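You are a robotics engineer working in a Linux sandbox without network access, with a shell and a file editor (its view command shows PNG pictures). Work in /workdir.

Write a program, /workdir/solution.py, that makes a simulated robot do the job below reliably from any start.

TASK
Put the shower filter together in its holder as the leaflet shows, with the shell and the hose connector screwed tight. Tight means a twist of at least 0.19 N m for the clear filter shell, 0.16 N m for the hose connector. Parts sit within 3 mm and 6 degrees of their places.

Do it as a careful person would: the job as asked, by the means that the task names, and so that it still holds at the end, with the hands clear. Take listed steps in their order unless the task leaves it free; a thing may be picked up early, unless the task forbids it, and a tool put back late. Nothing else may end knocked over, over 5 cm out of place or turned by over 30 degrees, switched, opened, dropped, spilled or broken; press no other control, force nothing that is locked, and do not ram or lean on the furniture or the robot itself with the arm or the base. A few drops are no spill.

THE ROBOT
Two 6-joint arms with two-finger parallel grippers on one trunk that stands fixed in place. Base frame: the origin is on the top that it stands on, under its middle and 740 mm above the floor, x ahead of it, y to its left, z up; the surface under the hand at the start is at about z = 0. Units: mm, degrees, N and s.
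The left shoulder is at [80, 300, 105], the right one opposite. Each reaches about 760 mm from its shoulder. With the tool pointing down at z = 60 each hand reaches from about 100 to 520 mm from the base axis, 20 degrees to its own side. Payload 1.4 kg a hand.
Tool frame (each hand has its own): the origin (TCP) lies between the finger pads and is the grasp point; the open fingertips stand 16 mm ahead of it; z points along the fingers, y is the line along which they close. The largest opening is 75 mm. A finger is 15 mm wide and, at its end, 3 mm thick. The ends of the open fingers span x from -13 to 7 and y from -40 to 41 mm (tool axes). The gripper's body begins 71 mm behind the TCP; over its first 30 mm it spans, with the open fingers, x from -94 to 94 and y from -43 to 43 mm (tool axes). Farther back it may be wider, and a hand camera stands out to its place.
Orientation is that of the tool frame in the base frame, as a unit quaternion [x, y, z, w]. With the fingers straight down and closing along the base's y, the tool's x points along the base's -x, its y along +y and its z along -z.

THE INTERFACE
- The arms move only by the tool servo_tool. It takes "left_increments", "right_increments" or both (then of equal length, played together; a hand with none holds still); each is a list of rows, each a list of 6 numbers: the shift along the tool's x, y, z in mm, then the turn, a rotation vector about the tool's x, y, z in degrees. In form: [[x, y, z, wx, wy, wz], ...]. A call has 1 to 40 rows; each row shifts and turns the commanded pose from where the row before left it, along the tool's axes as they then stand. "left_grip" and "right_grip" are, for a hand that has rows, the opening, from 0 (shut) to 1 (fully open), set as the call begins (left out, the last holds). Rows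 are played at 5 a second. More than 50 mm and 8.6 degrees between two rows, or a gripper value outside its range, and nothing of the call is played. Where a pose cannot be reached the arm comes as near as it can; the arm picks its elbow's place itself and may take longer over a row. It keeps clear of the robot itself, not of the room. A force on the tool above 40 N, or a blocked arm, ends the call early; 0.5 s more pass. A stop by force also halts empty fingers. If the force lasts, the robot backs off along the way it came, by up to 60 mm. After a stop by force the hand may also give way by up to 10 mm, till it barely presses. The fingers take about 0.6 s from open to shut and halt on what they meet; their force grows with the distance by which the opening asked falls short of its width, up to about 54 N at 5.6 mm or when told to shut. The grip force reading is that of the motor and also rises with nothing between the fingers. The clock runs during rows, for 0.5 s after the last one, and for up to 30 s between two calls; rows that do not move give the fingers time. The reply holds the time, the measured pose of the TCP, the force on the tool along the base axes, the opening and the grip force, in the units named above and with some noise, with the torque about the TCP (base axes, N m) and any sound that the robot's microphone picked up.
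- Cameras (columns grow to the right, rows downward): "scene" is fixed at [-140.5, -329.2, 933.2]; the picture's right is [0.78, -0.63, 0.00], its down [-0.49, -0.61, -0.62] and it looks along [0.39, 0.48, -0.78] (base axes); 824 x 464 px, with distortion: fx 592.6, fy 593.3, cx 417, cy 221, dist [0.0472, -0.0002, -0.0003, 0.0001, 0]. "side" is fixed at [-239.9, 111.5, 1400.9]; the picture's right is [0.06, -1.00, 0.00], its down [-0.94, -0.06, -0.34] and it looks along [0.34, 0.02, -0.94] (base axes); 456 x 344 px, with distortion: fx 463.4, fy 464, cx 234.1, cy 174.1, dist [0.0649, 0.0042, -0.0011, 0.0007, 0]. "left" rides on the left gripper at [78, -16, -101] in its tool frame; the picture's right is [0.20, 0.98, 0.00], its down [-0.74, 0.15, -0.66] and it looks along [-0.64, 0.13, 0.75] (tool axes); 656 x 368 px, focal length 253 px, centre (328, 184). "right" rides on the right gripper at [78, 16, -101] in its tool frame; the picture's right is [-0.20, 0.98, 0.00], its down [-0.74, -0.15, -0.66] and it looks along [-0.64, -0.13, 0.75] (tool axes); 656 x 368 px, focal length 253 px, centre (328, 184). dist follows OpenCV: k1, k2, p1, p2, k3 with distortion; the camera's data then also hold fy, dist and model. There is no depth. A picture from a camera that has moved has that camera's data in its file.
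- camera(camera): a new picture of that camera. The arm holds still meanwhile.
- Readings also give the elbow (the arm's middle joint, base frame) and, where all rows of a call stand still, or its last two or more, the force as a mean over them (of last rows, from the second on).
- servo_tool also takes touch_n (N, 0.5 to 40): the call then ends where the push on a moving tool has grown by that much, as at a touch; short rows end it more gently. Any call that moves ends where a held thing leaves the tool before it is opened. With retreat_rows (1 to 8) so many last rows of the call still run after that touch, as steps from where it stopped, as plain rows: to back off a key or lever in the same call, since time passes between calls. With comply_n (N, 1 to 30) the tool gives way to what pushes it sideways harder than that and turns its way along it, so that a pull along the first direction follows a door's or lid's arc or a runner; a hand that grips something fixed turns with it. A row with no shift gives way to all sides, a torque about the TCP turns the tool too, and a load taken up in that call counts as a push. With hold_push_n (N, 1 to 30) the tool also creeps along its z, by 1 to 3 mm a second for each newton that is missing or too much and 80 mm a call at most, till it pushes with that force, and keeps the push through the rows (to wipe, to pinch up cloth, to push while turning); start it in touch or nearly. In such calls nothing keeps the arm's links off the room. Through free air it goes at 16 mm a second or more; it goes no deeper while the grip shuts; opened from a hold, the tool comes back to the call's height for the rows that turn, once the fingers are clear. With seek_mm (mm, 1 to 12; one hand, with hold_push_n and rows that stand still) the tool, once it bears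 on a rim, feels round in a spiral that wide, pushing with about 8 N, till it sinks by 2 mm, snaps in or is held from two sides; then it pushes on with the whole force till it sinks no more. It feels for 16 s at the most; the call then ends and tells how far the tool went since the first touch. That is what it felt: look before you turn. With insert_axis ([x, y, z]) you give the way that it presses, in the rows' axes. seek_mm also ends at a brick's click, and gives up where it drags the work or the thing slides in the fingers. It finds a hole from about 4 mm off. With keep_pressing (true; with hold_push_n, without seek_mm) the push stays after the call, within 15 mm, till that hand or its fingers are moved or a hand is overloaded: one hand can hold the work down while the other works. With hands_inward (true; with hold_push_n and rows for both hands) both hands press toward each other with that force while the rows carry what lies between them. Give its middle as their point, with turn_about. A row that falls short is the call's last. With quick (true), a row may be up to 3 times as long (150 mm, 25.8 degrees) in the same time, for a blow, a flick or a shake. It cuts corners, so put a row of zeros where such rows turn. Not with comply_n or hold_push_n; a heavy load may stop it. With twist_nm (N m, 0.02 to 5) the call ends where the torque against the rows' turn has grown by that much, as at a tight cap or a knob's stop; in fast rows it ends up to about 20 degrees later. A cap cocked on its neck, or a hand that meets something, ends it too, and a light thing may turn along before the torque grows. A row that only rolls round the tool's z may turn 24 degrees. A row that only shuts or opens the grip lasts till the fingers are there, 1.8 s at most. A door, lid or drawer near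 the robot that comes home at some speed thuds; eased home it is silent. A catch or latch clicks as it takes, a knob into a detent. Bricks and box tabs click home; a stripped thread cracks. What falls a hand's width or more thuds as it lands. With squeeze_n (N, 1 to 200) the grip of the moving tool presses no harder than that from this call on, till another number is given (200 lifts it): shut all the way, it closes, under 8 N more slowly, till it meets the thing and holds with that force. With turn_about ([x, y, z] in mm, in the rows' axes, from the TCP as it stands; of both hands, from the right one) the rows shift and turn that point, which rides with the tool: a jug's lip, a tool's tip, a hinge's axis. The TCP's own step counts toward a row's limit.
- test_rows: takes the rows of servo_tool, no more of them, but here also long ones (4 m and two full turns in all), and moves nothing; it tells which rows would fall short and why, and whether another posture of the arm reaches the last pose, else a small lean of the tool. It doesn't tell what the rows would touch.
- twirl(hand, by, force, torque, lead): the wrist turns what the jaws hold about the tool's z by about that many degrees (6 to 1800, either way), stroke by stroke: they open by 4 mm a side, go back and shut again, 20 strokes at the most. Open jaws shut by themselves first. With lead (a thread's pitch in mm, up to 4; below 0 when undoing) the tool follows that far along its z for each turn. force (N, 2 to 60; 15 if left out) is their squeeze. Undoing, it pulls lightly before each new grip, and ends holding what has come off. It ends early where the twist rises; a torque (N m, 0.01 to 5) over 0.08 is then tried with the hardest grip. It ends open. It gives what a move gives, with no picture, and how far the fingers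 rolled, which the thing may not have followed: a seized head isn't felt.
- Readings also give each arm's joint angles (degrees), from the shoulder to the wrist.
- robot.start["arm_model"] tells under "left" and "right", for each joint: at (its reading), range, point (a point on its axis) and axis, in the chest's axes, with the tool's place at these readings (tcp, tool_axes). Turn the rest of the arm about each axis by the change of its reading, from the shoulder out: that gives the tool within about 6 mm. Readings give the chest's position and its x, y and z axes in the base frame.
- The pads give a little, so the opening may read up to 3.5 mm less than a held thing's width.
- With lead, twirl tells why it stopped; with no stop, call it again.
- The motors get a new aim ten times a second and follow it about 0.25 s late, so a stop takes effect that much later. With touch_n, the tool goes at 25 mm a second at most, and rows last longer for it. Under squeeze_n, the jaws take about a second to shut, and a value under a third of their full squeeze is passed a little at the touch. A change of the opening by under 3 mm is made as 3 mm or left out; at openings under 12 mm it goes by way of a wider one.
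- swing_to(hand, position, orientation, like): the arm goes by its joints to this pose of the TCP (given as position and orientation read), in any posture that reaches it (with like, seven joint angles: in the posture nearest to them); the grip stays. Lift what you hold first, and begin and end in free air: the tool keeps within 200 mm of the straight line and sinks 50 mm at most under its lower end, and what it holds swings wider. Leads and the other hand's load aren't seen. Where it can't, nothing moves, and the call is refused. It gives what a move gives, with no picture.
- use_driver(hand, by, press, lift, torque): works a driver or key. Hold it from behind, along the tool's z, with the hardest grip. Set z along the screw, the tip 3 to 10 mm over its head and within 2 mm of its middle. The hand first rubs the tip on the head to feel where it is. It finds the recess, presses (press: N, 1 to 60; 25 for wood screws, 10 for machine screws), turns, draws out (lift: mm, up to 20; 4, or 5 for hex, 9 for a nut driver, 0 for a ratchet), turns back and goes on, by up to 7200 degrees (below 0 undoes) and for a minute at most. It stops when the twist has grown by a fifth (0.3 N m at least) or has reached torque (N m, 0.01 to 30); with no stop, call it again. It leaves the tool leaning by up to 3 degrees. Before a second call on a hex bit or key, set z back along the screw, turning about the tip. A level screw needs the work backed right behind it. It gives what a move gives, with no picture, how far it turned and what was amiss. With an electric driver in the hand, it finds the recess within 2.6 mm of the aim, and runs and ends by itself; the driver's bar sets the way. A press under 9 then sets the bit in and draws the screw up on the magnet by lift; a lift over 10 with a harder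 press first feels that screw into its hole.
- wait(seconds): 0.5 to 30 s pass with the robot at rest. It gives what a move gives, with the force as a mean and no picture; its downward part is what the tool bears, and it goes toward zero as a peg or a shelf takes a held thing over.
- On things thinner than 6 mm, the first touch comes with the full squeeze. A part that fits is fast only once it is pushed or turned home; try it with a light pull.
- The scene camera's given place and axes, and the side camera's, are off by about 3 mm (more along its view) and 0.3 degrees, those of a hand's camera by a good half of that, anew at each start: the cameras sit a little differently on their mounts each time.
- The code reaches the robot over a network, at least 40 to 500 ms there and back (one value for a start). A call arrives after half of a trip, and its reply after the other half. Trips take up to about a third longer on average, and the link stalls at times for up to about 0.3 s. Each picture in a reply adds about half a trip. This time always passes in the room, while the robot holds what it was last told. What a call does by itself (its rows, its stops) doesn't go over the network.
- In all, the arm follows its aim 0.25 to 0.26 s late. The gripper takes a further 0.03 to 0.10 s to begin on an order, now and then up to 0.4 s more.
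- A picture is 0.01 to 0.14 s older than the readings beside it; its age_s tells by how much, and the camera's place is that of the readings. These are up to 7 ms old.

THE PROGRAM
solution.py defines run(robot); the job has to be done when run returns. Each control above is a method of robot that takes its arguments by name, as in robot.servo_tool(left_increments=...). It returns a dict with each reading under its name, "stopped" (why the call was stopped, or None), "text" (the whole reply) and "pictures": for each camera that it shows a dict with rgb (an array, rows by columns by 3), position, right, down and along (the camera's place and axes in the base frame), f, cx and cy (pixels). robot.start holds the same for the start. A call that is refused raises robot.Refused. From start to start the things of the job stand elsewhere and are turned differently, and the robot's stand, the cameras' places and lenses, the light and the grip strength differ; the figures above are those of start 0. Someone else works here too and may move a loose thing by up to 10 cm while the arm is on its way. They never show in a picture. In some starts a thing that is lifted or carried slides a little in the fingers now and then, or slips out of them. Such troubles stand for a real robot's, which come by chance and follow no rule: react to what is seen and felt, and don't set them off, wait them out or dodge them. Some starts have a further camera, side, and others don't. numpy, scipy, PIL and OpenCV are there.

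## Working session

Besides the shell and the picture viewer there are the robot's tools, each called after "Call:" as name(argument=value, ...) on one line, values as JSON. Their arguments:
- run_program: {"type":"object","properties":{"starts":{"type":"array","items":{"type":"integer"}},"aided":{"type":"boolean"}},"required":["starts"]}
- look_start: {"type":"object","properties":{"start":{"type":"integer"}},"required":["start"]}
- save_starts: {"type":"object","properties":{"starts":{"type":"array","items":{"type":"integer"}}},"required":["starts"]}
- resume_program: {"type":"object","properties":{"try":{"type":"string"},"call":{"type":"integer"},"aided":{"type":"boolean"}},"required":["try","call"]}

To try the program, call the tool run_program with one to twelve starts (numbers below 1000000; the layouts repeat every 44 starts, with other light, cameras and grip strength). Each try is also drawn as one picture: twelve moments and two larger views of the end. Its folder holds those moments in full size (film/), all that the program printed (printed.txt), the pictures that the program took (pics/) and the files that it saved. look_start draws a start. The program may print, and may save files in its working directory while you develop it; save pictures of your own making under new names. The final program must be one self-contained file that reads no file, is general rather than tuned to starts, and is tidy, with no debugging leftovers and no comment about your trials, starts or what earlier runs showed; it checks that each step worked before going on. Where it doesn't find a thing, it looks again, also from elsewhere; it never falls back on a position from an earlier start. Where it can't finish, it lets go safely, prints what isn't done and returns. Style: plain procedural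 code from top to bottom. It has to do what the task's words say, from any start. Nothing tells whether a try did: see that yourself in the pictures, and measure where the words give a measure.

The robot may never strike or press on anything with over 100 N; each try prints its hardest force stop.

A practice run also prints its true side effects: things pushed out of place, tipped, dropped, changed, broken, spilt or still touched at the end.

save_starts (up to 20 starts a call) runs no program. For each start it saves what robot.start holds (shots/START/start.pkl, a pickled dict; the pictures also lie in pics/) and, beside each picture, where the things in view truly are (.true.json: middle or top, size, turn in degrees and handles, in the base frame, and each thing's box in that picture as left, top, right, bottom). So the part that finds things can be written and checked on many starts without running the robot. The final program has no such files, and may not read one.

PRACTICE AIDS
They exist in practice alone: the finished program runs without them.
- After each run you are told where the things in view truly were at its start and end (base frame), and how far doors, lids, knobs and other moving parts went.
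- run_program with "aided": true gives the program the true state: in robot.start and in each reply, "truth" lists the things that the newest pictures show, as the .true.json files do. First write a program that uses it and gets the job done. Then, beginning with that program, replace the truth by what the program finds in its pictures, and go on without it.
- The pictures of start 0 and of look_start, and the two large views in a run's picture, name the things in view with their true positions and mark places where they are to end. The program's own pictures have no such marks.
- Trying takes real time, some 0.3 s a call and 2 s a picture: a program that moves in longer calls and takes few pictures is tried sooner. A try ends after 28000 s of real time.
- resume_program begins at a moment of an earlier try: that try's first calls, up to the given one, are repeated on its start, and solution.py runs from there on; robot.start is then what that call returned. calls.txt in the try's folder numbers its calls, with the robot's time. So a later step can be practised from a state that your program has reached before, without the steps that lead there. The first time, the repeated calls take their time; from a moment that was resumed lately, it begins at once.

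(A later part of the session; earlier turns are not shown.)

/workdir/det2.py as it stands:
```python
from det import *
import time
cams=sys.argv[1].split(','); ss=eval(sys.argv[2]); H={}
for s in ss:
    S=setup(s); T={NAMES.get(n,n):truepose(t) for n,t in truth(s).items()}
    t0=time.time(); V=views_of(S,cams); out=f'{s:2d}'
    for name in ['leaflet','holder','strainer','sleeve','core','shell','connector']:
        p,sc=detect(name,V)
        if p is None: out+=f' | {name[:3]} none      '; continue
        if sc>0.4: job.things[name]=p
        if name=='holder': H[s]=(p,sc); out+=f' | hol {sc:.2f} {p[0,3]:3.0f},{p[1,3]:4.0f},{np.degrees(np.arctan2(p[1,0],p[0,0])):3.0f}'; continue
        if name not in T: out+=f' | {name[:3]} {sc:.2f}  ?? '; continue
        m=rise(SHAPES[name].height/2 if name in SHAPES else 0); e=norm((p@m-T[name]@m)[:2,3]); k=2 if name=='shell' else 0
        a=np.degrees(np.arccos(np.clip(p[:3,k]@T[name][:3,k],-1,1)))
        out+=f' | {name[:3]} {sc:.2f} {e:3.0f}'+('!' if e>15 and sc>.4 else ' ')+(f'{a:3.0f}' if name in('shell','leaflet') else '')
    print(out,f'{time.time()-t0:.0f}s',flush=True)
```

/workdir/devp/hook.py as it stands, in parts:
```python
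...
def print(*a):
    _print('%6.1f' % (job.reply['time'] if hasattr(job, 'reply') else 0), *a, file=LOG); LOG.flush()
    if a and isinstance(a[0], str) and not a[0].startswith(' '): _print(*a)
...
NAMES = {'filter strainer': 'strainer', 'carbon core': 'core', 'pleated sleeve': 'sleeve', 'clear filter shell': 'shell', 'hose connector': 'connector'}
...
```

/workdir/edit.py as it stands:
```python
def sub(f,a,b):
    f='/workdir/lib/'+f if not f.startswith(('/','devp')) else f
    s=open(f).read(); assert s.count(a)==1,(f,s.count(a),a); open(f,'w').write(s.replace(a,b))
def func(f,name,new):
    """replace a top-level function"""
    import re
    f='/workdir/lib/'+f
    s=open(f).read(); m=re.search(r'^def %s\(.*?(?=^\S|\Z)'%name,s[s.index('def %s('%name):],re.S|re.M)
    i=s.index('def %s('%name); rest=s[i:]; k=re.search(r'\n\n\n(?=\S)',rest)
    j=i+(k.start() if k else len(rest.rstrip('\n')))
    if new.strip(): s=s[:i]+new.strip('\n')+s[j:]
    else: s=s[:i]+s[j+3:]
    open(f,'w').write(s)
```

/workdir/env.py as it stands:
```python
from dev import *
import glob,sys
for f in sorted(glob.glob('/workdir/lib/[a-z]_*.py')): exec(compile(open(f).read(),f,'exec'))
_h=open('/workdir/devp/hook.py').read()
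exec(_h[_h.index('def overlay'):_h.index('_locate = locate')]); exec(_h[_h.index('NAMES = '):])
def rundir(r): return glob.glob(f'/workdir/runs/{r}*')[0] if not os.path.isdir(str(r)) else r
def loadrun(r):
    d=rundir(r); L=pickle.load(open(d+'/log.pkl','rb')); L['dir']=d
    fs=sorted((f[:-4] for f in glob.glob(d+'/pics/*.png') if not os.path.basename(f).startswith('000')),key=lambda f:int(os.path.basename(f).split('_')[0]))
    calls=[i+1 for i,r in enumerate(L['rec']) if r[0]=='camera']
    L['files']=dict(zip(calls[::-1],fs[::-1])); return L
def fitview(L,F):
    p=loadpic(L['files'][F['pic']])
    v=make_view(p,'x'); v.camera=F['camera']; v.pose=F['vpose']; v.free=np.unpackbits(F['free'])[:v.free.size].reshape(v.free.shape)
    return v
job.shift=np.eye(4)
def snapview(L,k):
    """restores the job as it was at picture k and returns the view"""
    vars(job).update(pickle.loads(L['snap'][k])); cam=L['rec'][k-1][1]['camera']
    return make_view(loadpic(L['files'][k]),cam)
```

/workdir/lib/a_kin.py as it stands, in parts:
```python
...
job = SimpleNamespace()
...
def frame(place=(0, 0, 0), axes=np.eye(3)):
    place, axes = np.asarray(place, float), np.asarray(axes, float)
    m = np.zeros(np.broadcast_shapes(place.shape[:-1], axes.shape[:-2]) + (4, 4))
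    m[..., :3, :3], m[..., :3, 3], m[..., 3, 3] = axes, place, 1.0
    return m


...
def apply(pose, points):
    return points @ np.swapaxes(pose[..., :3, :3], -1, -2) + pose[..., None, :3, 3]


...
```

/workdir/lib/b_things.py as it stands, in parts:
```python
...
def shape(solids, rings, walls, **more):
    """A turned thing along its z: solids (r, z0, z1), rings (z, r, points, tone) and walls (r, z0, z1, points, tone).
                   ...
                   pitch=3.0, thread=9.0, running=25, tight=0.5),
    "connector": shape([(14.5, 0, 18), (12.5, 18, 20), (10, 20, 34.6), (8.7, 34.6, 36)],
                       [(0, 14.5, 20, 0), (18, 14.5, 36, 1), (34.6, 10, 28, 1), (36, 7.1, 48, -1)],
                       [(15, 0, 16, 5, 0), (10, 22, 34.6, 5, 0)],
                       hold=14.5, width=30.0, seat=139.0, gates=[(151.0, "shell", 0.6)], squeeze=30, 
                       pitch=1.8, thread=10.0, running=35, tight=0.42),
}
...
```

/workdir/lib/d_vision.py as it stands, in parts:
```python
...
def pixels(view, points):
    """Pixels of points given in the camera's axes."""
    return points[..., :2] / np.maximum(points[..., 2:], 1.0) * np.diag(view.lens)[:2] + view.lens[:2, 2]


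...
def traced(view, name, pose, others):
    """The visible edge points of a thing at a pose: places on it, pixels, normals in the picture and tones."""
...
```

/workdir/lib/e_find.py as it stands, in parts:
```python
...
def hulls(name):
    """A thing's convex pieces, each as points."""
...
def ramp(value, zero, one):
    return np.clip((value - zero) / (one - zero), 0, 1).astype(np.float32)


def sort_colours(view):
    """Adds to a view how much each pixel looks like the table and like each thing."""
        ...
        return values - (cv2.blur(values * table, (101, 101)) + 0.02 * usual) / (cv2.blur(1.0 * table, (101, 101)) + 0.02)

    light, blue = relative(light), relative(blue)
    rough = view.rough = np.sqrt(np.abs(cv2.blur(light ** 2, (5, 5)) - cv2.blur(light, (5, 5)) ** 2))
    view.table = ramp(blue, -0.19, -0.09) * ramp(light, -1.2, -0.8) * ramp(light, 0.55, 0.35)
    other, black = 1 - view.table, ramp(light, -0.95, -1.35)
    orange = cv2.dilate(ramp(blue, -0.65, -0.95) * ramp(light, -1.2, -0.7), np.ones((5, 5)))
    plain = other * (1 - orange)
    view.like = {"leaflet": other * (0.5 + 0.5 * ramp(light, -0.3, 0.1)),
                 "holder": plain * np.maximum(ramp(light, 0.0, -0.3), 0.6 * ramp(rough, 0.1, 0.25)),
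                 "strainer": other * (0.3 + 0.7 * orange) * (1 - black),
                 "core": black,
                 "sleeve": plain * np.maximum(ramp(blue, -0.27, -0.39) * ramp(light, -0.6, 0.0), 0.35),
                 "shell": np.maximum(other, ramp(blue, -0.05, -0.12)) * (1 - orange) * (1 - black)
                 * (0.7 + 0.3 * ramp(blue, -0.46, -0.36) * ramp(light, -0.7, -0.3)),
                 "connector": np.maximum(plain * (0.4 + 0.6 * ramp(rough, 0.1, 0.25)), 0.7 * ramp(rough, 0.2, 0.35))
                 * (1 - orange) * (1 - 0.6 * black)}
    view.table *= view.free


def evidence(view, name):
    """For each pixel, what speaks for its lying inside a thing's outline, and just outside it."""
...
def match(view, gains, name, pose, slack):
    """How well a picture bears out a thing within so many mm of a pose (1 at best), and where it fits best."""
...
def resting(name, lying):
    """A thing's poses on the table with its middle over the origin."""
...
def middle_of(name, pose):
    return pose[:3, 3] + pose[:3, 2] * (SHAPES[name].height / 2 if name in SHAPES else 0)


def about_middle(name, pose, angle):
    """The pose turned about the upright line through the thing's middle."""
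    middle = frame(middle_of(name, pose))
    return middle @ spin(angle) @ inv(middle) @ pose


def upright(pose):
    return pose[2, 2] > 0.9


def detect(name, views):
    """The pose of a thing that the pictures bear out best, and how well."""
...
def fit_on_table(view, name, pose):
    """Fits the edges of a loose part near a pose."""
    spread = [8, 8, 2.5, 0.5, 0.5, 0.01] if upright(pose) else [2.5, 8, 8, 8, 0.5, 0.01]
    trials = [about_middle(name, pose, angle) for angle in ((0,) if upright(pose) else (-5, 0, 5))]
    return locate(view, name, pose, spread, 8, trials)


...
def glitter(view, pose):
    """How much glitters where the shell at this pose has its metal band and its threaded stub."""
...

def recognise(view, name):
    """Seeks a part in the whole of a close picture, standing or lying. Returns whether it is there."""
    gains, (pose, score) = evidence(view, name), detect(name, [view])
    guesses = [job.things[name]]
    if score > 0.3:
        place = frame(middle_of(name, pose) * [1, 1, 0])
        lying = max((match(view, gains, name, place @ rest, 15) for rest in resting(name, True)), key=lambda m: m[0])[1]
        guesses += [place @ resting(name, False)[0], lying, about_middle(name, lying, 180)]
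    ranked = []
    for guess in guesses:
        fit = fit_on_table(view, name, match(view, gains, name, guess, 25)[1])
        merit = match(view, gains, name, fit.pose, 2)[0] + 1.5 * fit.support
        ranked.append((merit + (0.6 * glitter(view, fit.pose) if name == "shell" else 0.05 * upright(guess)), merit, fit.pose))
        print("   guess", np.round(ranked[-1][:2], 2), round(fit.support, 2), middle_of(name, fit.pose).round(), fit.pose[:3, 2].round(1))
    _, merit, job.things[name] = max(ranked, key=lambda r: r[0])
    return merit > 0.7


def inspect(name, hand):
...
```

```bash
cd /workdir; for s in 7 13; do grep -v "fit_on_table\|sight_holder" runs/018_start$s/log.txt | cut -c1-170 | sed -n '8,62p' | grep -v see_part; echo; done
```

```text
   8.5   >> learn_arm ['left'] call 4
  32.1   >> learn_arm ['right'] call 12
  59.5   >> inspect ['shell', 'left'] call 21
  72.4   detect shell pic 24 ['left'] 0.53 (array([275., 235.,  30.]), array([0.1, 1. , 0. ])) [([293.0, 228.0, 29.0], 90)]
  72.4    guess [1.09 0.76] 0.16 [276. 237.  27.] [ 0.  1. -0.]
  72.4    guess [0.31 0.3 ] 0.04 [271. 250.  50.] [-0.  0.  1.]
  72.4    guess [1.09 0.77] 0.16 [277. 237.  27.] [ 0.1  1.  -0. ]
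  72.4    guess [0.76 0.76] 0.17 [279. 226.  30.] [-0. -1.  0.]
  72.4   >> inspect ['strainer', 'left'] call 24
  78.0   detect strainer pic 26 ['left'] 0.64 (array([299.,  71.,  14.]), array([0., 0., 1.])) [([308.0, 63.0, 14.0], 0)]
  78.0    guess [1.5  1.45] 0.52 [300.  70.  11.] [-0. -0.  1.]
  78.0    guess [1.52 1.47] 0.53 [300.  70.  11.] [-0. -0.  1.]
  78.0    guess [0.72 0.72] 0.19 [294.  68.  11.] [ 0.2 -0.8 -0.5]
  78.0    guess [0.44 0.44] 0.14 [295.  75.  15.] [-0.2  0.8 -0.5]
  78.0   >> inspect ['connector', 'right'] call 26
  91.0   detect connector pic 29 ['right'] 0.00 None [([134.0, -25.0, 18.0], 0)]
  91.0    guess [0.54 0.49] 0.29 [127. -24.  18.] [-0. -0.  1.]
  91.0   >> inspect ['core', 'right'] call 29
  95.2   detect core pic 31 ['right'] 0.74 (array([231., -53.,  38.]), array([0., 0., 1.])) [([240.0, -56.0, 38.0], 0)]
  95.2    guess [1.71 1.66] 0.6 [232. -54.  37.] [-0. -0.  1.]
  95.2    guess [1.67 1.62] 0.59 [232. -54.  37.] [-0.  0.  1.]
  95.2    guess [0.8 0.8] 0.19 [256. -49.  13.] [ 1.   0.2 -0. ]
  95.2    guess [0.78 0.78] 0.17 [255. -50.  12.] [-1.  -0.2 -0. ]
  95.2   >> inspect ['sleeve', 'right'] call 31
  99.3   detect sleeve pic 33 ['right'] 0.59 (array([ 191., -109.,   38.]), array([0., 0., 1.])) [([196.0, -110.0, 38.0], 0)]
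  99.3    guess [1.12 1.07] 0.32 [ 191. -108.   36.] [-0.  0.  1.]
  99.3    guess [1.14 1.09] 0.36 [ 190. -110.   37.] [-0. -0.  1.]
  99.3    guess [0.59 0.59] 0.15 [201. -94.  21.] [0.6 0.8 0. ]
  99.3    guess [0.51 0.51] 0.1 [201. -95.  20.] [-0.6 -0.8 -0. ]
  99.3   >> find ['connector'] call 33
 105.6   detect connector pic 36 ['scene', 'side'] 0.32 (array([125., -22.,  18.]), array([0., 0., 1.])) [([134.0, -25.0, 18.0], 0)]
 105.6   >> inspect ['connector', 'right'] call 36
 113.0   detect connector pic 38 ['right'] 0.13 (array([271., 130.,  14.]), array([-0.5, -0.9,  0. ])) [([134.0, -25.0, 18.0], 0)]
 113.0    guess [0.58 0.53] 0.3 [127. -24.  17.] [-0. -0.  1.]
 126.7   detect connector pic 41 ['left'] 0.44 (array([135., -26.,  18.]), array([0., 0., 1.])) [([134.0, -25.0, 18.0], 0)]
 126.7   >> inspect ['connector', 'right'] call 41

   9.1   >> learn_arm ['left'] call 4
  38.5   >> learn_arm ['right'] call 12
  69.7   >> inspect ['core', 'left'] call 21
  82.9   detect core pic 24 ['left'] 0.59 (array([325., 221.,  38.]), array([0., 0., 1.])) [([337.0, 218.0, 38.0], 0)]
  82.9    guess [1.57 1.52] 0.61 [326. 221.  37.] [-0. -0.  1.]
  82.9    guess [1.56 1.51] 0.62 [326. 221.  37.] [-0. -0.  1.]
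  82.9    guess [0.74 0.74] 0.21 [349. 215.  12.] [-1.   0.2 -0. ]
  82.9    guess [0.72 0.72] 0.18 [351. 215.  13.] [ 1.  -0.2 -0. ]
  82.9   >> inspect ['sleeve', 'left'] call 24
  87.0   detect sleeve pic 26 ['left'] 0.52 (array([293., 129.,  38.]), array([0., 0., 1.])) [([306.0, 126.0, 38.0], 0)]
  87.0    guess [1.27 1.22] 0.44 [297. 127.  34.] [-0. -0.  1.]
  87.0    guess [1.27 1.22] 0.46 [296. 128.  36.] [ 0. -0.  1.]
  87.0    guess [0.58 0.58] 0.1 [314. 123.  21.] [-1.   0.3  0. ]
  87.0    guess [0.6 0.6] 0.13 [307. 120.  18.] [ 0.9 -0.3 -0. ]
  87.0   >> inspect ['shell', 'left'] call 26
  91.8   detect shell pic 28 ['left'] 0.73 (array([148.,  36.,  30.]), array([0.7, 0.7, 0. ])) [([159.0, 37.0, 29.0], 90)]
  91.8    guess [1.62 1.23] 0.36 [148.  37.  29.] [ 0.8  0.6 -0. ]
  91.8    guess [0.49 0.4 ] 0.08 [135.  64.  49.] [-0. -0.  1.]
  91.8    guess [1.62 1.23] 0.36 [148.  37.  29.] [ 0.8  0.6 -0. ]
  91.8    guess [1.24 1.12] 0.28 [138.  28.  27.] [-0.8 -0.6 -0. ]
  91.8   >> inspect ['strainer', 'right'] call 28
 105.5   detect strainer pic 31 ['right'] 0.70 (array([303., -74.,  14.]), array([0., 0., 1.])) [([315.0, -73.0, 14.0], 0)]
 105.5    guess [1.47 1.42] 0.49 [303. -74.  13.] [-0. -0.  1.]
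 105.5    guess [1.49 1.44] 0.49 [303. -74.  14.] [-0. -0.  1.]
 105.5    guess [0.82 0.82] 0.24 [304. -83.  10.] [ 0.8 -0.1 -0.5]
 105.5    guess [0.48 0.48] 0.14 [298. -76.  15.] [-0.8 -0.  -0.5]
 105.5   >> inspect ['connector', 'right'] call 31
 110.1   detect connector pic 33 ['right'] 0.15 (array([ 203., -160.,   18.]), array([0., 0., 1.])) [([212.0, -160.0, 18.0], 0)]
 110.1    guess [0.69 0.64] 0.34 [ 201. -160.   18.] [-0. -0.  1.]
 110.1   >> find ['connector'] call 33
 116.6   detect connector pic 36 ['scene', 'side'] 0.95 (array([ 200., -161.,   18.]), array([0., 0., 1.])) [([212.0, -160.0, 18.0], 0)]
 116.6   >> inspect ['connector', 'right'] call 36
 124.4   detect connector pic 38 ['right'] 0.18 (array([ 202., -159.,   18.]), array([0., 0., 1.])) [([212.0, -160.0, 18.0], 0)]
 124.4    guess [0.69 0.64] 0.33 [ 200. -160.   19.] [-0. -0.  1.]
 137.9   detect connector pic 41 ['left'] 0.51 (array([ 200., -161.,   18.]), array([0., 0., 1.])) [([212.0, -160.0, 18.0], 0)]
 137.9   >> inspect ['connector', 'right'] call 41
```

```bash
cd /workdir && cat > cv.py <<'E'
from env import *
name=sys.argv[1]; rows=[]
for a in sys.argv[2:]:
    r,ks=a.split(':'); L=loadrun('runs/'+r)
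    for k in map(int,ks.split(',')):
        v=snapview(L,k); sort_colours(v)
        F=[F for F in L['fits'] if F['pic']==k and F['name']==name]
        P=max(F,key=lambda F:F['support'])['pose'] if F else job.things[name]
        uv=pixels(v,apply(inv(v.pose)@P,np.vstack(hulls(name)))); c=uv.mean(0).astype(int); h=int(np.ptp(uv,axis=0).max()*.7)
        def crop(im): return cv2.resize(cv2.getRectSubPix(np.ascontiguousarray(im),(2*h,2*h),(float(c[0]),float(c[1]))),(250,250),interpolation=cv2.INTER_CUBIC)
        cm=lambda a:crop(cv2.applyColorMap((255*np.clip(a,0,1)).astype(np.uint8),cv2.COLORMAP_JET))
        im=crop(v.rgb[...,::-1]); o=im.copy()
        for p in (traced(v,name,P,{})[1]-c+h)*125/h: cv2.circle(o,(int(p[0]),int(p[1])),1,(0,0,255),-1)
        rows.append(np.vstack([im,o,cm(v.like[name]),cm(v.rough/.4)]))
cv2.imwrite('v/a.png',np.hstack(rows))
E
OMP_NUM_THREADS=1 python3 cv.py connector 018_start7:29,38,41 018_start13:33,38,41
```

```text
Traceback (most recent call last):
  File "/workdir/cv.py", line 8, in <module>
    P=max(F,key=lambda F:F['support'])['pose'] if F else job.things[name]
                                                         ~~~~~~~~~~^^^^^^
KeyError: 'connector'
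```

View /workdir/v/a.png

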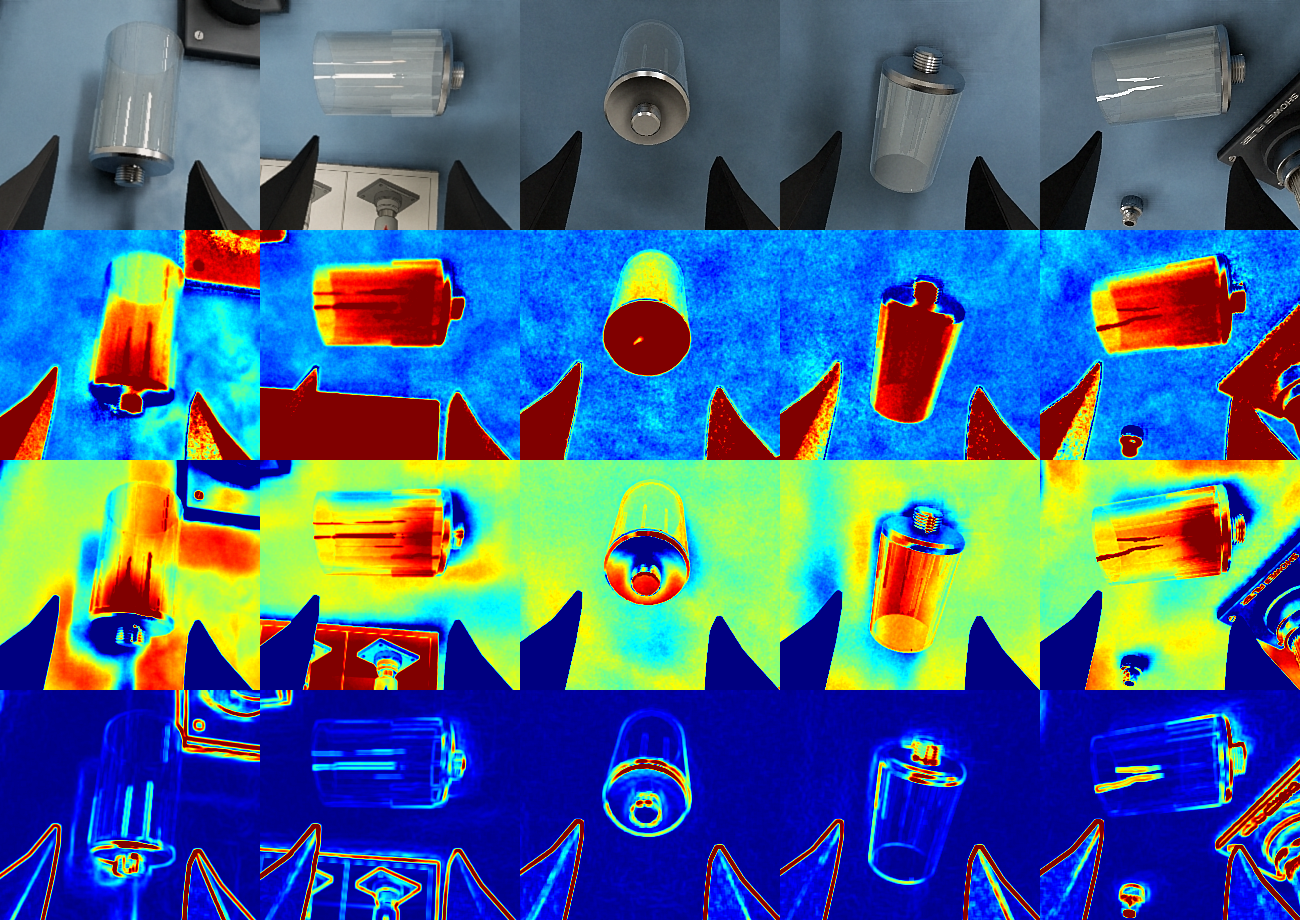

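```bash
cd /workdir && grep "detect connector" runs/018_start*/log.txt | cut -c1-110 | awk '{print $1,$6,$7,$8}' | tr '\n' ';'; OMP_NUM_THREADS=1 python3 cv.py connector 018_start7:29,38,44 018_start13:33,38,44
```

```text
runs/018_start13/log.txt: 4 ['scene', 'side',;runs/018_start13/log.txt: 33 ['right'] 0.15;runs/018_start13/log.txt: 36 ['scene', 'side'];runs/018_start13/log.txt: 38 ['right'] 0.18;runs/018_start13/log.txt: 41 ['left'] 0.51;runs/018_start13/log.txt: 44 ['right'] 0.18;runs/018_start13/log.txt: 47 ['left'] 0.48;runs/018_start13/log.txt: 50 ['right'] 0.15;runs/018_start13/log.txt: 53 ['left'] 0.17;runs/018_start13/log.txt: 56 ['right'] 0.00;runs/018_start13/log.txt: 59 ['left'] 0.00;runs/018_start13/log.txt: 62 ['right'] 0.56;runs/018_start13/log.txt: 64 ['right'] 0.21;runs/018_start13/log.txt: 66 ['right'] 0.65;runs/018_start13/log.txt: 68 ['right'] 0.20;runs/018_start13/log.txt: 71 ['right'] 0.62;runs/018_start13/log.txt: 73 ['right'] 0.19;runs/018_start13/log.txt: 76 ['left'] 0.67;runs/018_start13/log.txt: 79 ['right'] 0.15;runs/018_start13/log.txt: 81 ['right'] 0.13;runs/018_start13/log.txt: 84 ['left'] 0.00;runs/018_start13/log.txt: 87 ['right'] 0.00;runs/018_start13/log.txt: 90 ['left'] 0.00;runs/018_start13/log.txt: 93 ['right'] 0.00;runs/018_start7/log.txt: 4 ['scene', 'side',;runs/018_start7/log.txt: 29 ['right'] 0.00;runs/018_start7/log.txt: 36 ['scene', 'side'];runs/018_start7/log.txt: 38 ['right'] 0.13;runs/018_start7/log.txt: 41 ['left'] 0.44;runs/018_start7/log.txt: 44 ['right'] 0.00;runs/018_start7/log.txt: 47 ['left'] 0.44;runs/018_start7/log.txt: 50 ['right'] 0.05;runs/018_start7/log.txt: 53 ['left'] 0.44;runs/018_start7/log.txt: 56 ['right'] 0.00;runs/018_start7/log.txt: 59 ['right'] 0.32;runs/018_start7/log.txt: 61 ['right'] 0.19;runs/018_start7/log.txt: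 64 ['right'] 0.33;runs/018_start7/log.txt: 66 ['right'] 0.13;runs/018_start7/log.txt: 69 ['left'] 0.18;runs/018_start7/log.txt: 71 ['left'] 0.28;runs/018_start7/log.txt: 74 ['right'] 0.00;runs/018_start7/log.txt: 76 ['right'] 0.00;runs/018_start7/log.txt: 78 ['right'] 0.15;runs/018_start7/log.txt: 81 ['right'] 0.22;runs/018_start7/log.txt: 84 ['left'] 0.18;runs/018_start7/log.txt: 86 ['left'] 0.00;runs/018_start7/log.txt: 89 ['right'] 0.00;runs/018_start7/log.txt: 91 ['right'] 0.00;
```

View /workdir/v/a.png

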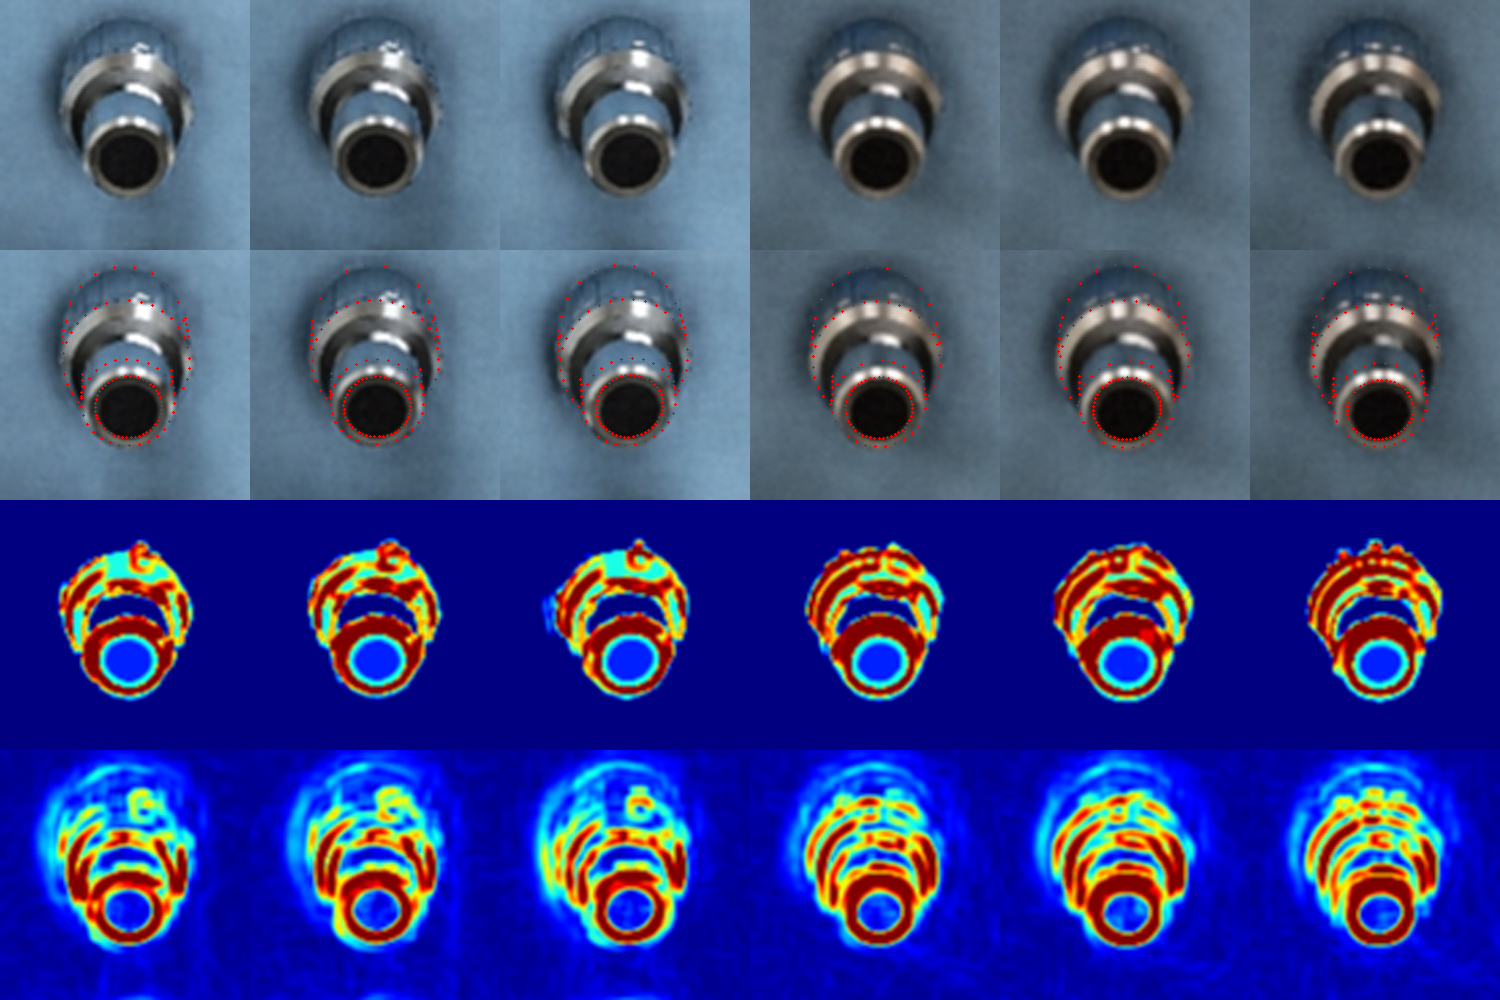

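```bash
cd /workdir && export OMP_NUM_THREADS=1; python3 shp.py connector fit_on_table runs/018_start7 runs/018_start13 | sed 's/np.float64//g'; python3 - <<'E'
from env import *
ims=[]
for r,k in (('018_start13',33),('018_start7',38)):
    L=loadrun('runs/'+r); v=snapview(L,k)
    P=max([F for F in L['fits'] if F['pic']==k and F['name']=='connector'],key=lambda F:F['support'])['pose']
    uv=pixels(v,apply(inv(v.pose)@P,np.vstack(hulls('connector')))); c=uv.mean(0).astype(int); h=30
    im=cv2.resize(cv2.getRectSubPix(np.ascontiguousarray(v.rgb[...,::-1]),(2*h+1,2*h+1),(float(c[0]),float(c[1]))),None,fx=12,fy=12,interpolation=cv2.INTER_CUBIC)
    for p in (traced(v,'connector',P,{})[1]-c+h+.5)*12: cv2.circle(im,(int(p[0]),int(p[1])),2,(0,0,255),-1)
    ims.append(im)
cv2.imwrite('v/a.png',np.hstack(ims))
E
```

```text
('ring', (0.0), (14.5), 'far') 3 w 0.68 out mm [1.   1.27 1.27]
('ring', (0.0), (14.5), 'near') 116 w 0.60 out mm [-0.22  0.02  0.26]
('ring', (18.0), (14.5), 'far') 90 w 0.41 out mm [-0.12  0.26  0.72]
('ring', (18.0), (14.5), 'near') 197 w 0.75 out mm [0.01 0.22 0.5 ]
('ring', (34.6), (10.0), 'far') 129 w 0.59 out mm [-0.28  0.16  0.53]
('ring', (34.6), (10.0), 'near') 145 w 0.76 out mm [-1.32 -1.01 -0.43]
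('ring', (36.0), (7.1), 'far') 240 w 0.85 out mm [-0.43 -0.11  0.08]
('ring', (36.0), (7.1), 'near') 240 w 0.85 out mm [-0.86  0.02  0.51]
('wall', 0, (10.0), '') 105 w 0.78 out mm [-0.26 -0.02  0.16]
('wall', 0, (15.0), '') 110 w 0.60 out mm [-0.51 -0.03  0.43]
```

View /workdir/v/a.png

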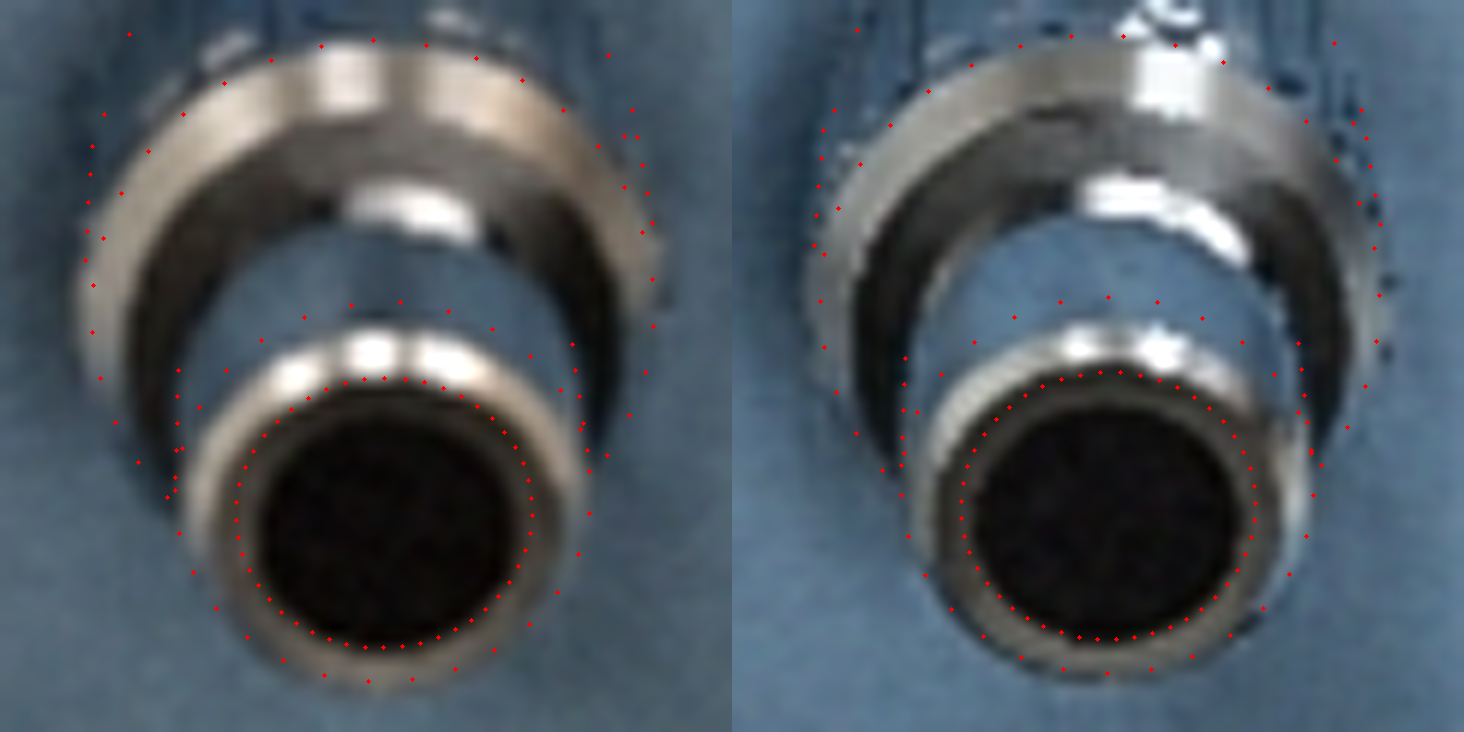

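```bash
cd /workdir && export OMP_NUM_THREADS=1; python3 - <<'E'
from edit import *
sub('b_things.py','[(0, 14.5, 20, 0), (18, 14.5, 36, 1), (34.6, 10, 28, 1), (36, 7.1, 48, -1)]','[(0, 14.5, 20, 0), (18, 14.6, 36, 1), (20, 12.4, 28, -1), (34.6, 10, 28, 1), (36, 6.3, 40, -1)]')
sub('b_things.py','squeeze=30, \n','squeeze=30,\n')
sub('e_find.py','''    view.like = {''','''    busy = cv2.GaussianBlur(np.minimum(rough, 0.3), (0, 0), 2.2 * view.lens[0, 0] / max(view.pose[2, 3], 120))
    view.like = {''')
sub('e_find.py','''np.maximum(plain * (0.4 + 0.6 * ramp(rough, 0.1, 0.25)), 0.7 * ramp(rough, 0.2, 0.35))
                 * (1 - orange) * (1 - 0.6 * black)}''','''np.maximum(0.4 * plain * (1 - 0.6 * black), ramp(busy, 0.06, 0.17)) * (1 - orange)}''')
E
python3 shp.py connector fit_on_table runs/018_start7 runs/018_start13 | sed 's/np.float64//g'
cat > rec.py <<'E'
from env import *
import builtins
name=sys.argv[1]
for a in sys.argv[2:]:
    L=loadrun('runs/'+a)
    for k in sorted(L['snap']):
        v=snapview(L,k)
        T=[t for t in L['rec'][k-1][2].get('truth',[]) if NAMES.get(t['name'])==name]
        p,sc=detect(name,[v])
        print(f"{k}{v.camera[0]}:{sc:.2f}/{norm(middle_of(name,p)[:2]-job.shift[:2,3]-T[0]['centre'][:2]) if T and p is not None else -1:.0f}",end=' ')
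    print()
E
python3 rec.py connector 018_start7 018_start13
(python3 det2.py scene,side "range(0,44,2)" > o1 2>&1 & python3 det2.py scene "range(1,44,2)" > o2 2>&1; wait); cat o1 o2 | awk -F'|' '{printf "%s%s;", $1,$8}' | sed 's/con//g; s/ [0-9]s//g; s/  */ /g'
```

```text
('ring', (0.0), (14.5), 'far') 4 w 0.61 out mm [1.07 1.2  1.26]
('ring', (0.0), (14.5), 'near') 116 w 0.60 out mm [0.17 0.32 0.53]
('ring', (18.0), (14.6), 'far') 90 w 0.41 out mm [-0.58  0.06  0.6 ]
('ring', (18.0), (14.6), 'near') 197 w 0.74 out mm [0.18 0.41 0.57]
('ring', (20.0), (12.4), 'far') 54 w 0.68 out mm [0.43 0.61 0.96]
('ring', (20.0), (12.4), 'near') 149 w 0.77 out mm [-0.08  0.12  0.3 ]
('ring', (34.6), (10.0), 'far') 129 w 0.59 out mm [-0.55 -0.09  0.31]
('ring', (34.6), (10.0), 'near') 145 w 0.76 out mm [-0.98 -0.62 -0.29]
('ring', (36.0), (6.3), 'far') 200 w 0.84 out mm [0.02 0.12 0.55]
('ring', (36.0), (6.3), 'near') 200 w 0.83 out mm [-0.56 -0.29 -0.11]
('wall', 0, (10.0), '') 105 w 0.78 out mm [-0.24  0.03  0.2 ]
('wall', 0, (15.0), '') 110 w 0.62 out mm [-0.39  0.05  0.56]
3s:0.69/139 4s:0.71/130 6l:0.78/42 8l:0.68/10 10l:0.61/6 12l:0.20/330 15r:0.47/218 17r:0.68/6 19r:0.20/310 21r:0.73/2 24l:0.26/413 26l:0.56/563 29r:0.58/5 31r:0.57/3 33r:0.63/2 35s:0.55/2 36s:0.75/2 38r:0.63/5 41l:0.81/15 44r:0.59/3 47l:0.84/15 50r:0.57/4 53l:0.70/665 56r:0.00/-1 59r:0.82/11 61r:0.88/4 64r:0.70/9 66r:0.73/3 69l:0.57/17 71l:0.54/629 74r:0.56/4 76r:0.22/46 78r:0.50/771 81r:0.75/15 84l:0.30/534 86l:0.00/-1 89r:0.00/-1 91r:0.00/-1 
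3s:0.85/6 4s:0.71/420 6l:0.76/44 8l:0.78/9 10l:0.78/10 12l:0.15/423 15r:0.50/307 17r:0.55/16 19r:0.21/420 21r:0.33/353 24l:0.22/318 26l:0.57/13 28l:0.84/2 31r:0.00/-1 33r:0.70/7 35s:0.84/6 36s:0.75/4 38r:0.72/8 41l:0.83/4 44r:0.74/6 47l:0.84/16 50r:0.69/8 53l:0.49/589 56r:0.25/408 59l:0.40/235 62r:0.80/5 64r:0.82/5 66r:0.85/8 68r:0.82/5 71r:0.74/8 73r:0.83/7 76l:0.80/8 79r:0.71/8 81r:0.33/427 84l:0.21/643 87r:0.00/-1 90l:0.00/-1 93r:0.00/-1 
 0 1.46 4 ; 2 1.45 2 ; 4 1.25 5 ; 6 0.80 7 ; 8 1.40 9 ;10 1.35 5 ;12 1.36 4 ;14 0.63 11 ;16 0.79 9 ;18 1.54 6 ;20 1.49 1 ;22 1.23 12 ;24 1.51 3 ;26 1.52 3 ;28 1.43 5 ;30 1.51 4 ;32 1.43 4 ;34 1.44 2 ;36 1.53 4 ;38 1.13 11 ;40 0.78 4 ;42 0.67 8 ; 1 0.63 204!; 3 0.84 20!; 5 0.77 6 ; 7 0.86 0 ; 9 0.68 13 ;11 0.90 3 ;13 0.85 7 ;15 0.61 258!;17 0.86 11 ;19 0.73 10 ;21 0.78 8 ;23 0.72 182!;25 0.58 184!;27 0.73 5 ;29 0.85 4 ;31 0.77 12 ;33 0.80 2 ;35 0.78 12 ;37 0.81 7 ;39 0.42 373!;41 0.61 4 ;43 0.80 12 ;
```

```bash
cd /workdir && export OMP_NUM_THREADS=1; python3 - <<'E'
from edit import *
sub('b_things.py','[(0, 14.5, 20, 0), (18, 14.6, 36, 1), (20, 12.4, 28, -1), (34.6, 10, 28, 1), (36, 6.3, 40, -1)]','[(0, 14.7, 20, 0), (17.3, 14.8, 36, 1), (19.6, 12.7, 28, -1), (34.8, 9.8, 28, 1), (36, 6.3, 40, -1)]')
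sub('b_things.py','shape([(14.5, 0, 18), (12.5, 18, 20), (10, 20, 34.6), (8.7, 34.6, 36)]','shape([(14.7, 0, 17.3), (12.7, 17.3, 19.6), (9.9, 19.6, 34.8), (8.6, 34.8, 36)]')
func('e_find.py','recognise','''
def recognise(view, name):
    """Seeks a part in the whole of a close picture, standing or lying. Returns whether it is there."""
    gains, (pose, score) = evidence(view, name), detect(name, [view])
    guesses = [job.things[name]]
    if score > 0.3:
        place = frame(middle_of(name, pose) * [1, 1, 0])
        lying = max((match(view, gains, name, place @ rest, 15) for rest in resting(name, True)), key=lambda m: m[0])[1]
        guesses += [place @ resting(name, False)[0], lying, about_middle(name, lying, 180)]
    ranked = []
    for guess in guesses:
        fit = fit_on_table(view, name, match(view, gains, name, guess, 25)[1])
        merit = match(view, gains, name, fit.pose, 2)[0] + 1.5 * fit.support
        ranked.append((merit + (0.6 * glitter(view, fit.pose) if name == "shell" else 0.05 * upright(guess)), fit.pose))
        print("   guess", np.round([ranked[-1][0], merit, fit.support], 2), middle_of(name, fit.pose).round(), fit.pose[:3, 2].round(1))
    merit, job.things[name] = max(ranked, key=lambda r: r[0])
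    return merit > 0.85
''')
E
python3 shp.py connector fit_on_table runs/018_start7 runs/018_start13 | sed 's/np.float64//g'; python3 build.py devp/hook.py devp/wrap.py
```

```text
('ring', (0.0), (14.7), 'far') 3 w 0.69 out mm [0.71 0.97 0.97]
('ring', (0.0), (14.7), 'near') 116 w 0.58 out mm [0.21 0.41 0.82]
('ring', (17.3), (14.8), 'far') 91 w 0.41 out mm [-0.61 -0.16  0.48]
('ring', (17.3), (14.8), 'near') 197 w 0.74 out mm [0.02 0.24 0.46]
('ring', (19.6), (12.7), 'far') 56 w 0.73 out mm [0.19 0.33 1.03]
('ring', (19.6), (12.7), 'near') 149 w 0.77 out mm [-0.08  0.03  0.08]
('ring', (34.8), (9.8), 'far') 132 w 0.59 out mm [-0.58 -0.25  0.02]
('ring', (34.8), (9.8), 'near') 144 w 0.76 out mm [-0.19 -0.08  0.11]
('ring', (36.0), (6.3), 'far') 200 w 0.85 out mm [-0.08 -0.01  0.06]
('ring', (36.0), (6.3), 'near') 200 w 0.81 out mm [-0.29 -0.18 -0.07]
('wall', 0, (10.0), '') 105 w 0.78 out mm [-0.19  0.04  0.28]
('wall', 0, (15.0), '') 110 w 0.64 out mm [-0.34  0.17  0.5 ]
1731 lines
```

Call:
run_program(starts=[7,13], aided=true)

```text
start 7: the program ran to its end; ended at 924 s after 404 calls; force stops 0; side effects: none; picture: runs/019_start7/film.png
truly, at the start (base frame, mm): filter strainer middle [308.0, 63.0, 14.0], turned -76.0 degrees; carbon core middle [240.0, -56.0, 38.0], turned 114.0 degrees; pleated sleeve middle [196.0, -110.0, 38.0], turned -1.0 degrees; clear filter shell middle [293.0, 228.0, 29.0], turned -93.0 degrees; hose connector middle [134.0, -25.0, 18.0], turned -33.0 degrees; leaflet middle [494.0, 52.0, 133.0], turned -99.0 degrees
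truly, at the end (base frame, mm): filter strainer middle [201.0, 90.0, 64.0], turned -90.0 degrees; carbon core middle [202.0, 90.0, 93.0], turned 109.0 degrees; pleated sleeve middle [201.0, 90.0, 93.0], turned 20.0 degrees; clear filter shell middle [202.0, 90.0, 101.0], turned 120.0 degrees; hose connector middle [202.0, 90.0, 158.0], turned 17.0 degrees
Trouble: the fingers missed the sleeve
The filter is together and screwed tight.

start 13: the program ran to its end; ended at 373 s after 142 calls; force stops 0; side effects: none; picture: runs/019_start13/film.png
truly, at the start (base frame, mm): filter strainer middle [315.0, -73.0, 14.0], turned -175.0 degrees; carbon core middle [337.0, 218.0, 38.0], turned -169.0 degrees; pleated sleeve middle [306.0, 126.0, 38.0], turned 47.0 degrees; clear filter shell middle [159.0, 37.0, 29.0], turned -140.0 degrees; hose connector middle [212.0, -160.0, 18.0], turned 175.0 degrees; leaflet middle [613.0, 93.0, 133.0], turned -80.0 degrees
truly, at the end (base frame, mm): filter strainer middle [302.0, 41.0, 64.0], turned -90.0 degrees; carbon core middle [303.0, 41.0, 93.0], turned -168.0 degrees; pleated sleeve middle [303.0, 41.0, 93.0], turned 84.0 degrees; clear filter shell middle [159.0, 37.0, 29.0], turned -140.0 degrees; hose connector middle [212.0, -160.0, 18.0], turned 175.0 degrees
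Trouble: the shell is no longer where it was
Trouble: the shell is no longer where it was
Not done: the shell is not in place; the connector is not in place
```

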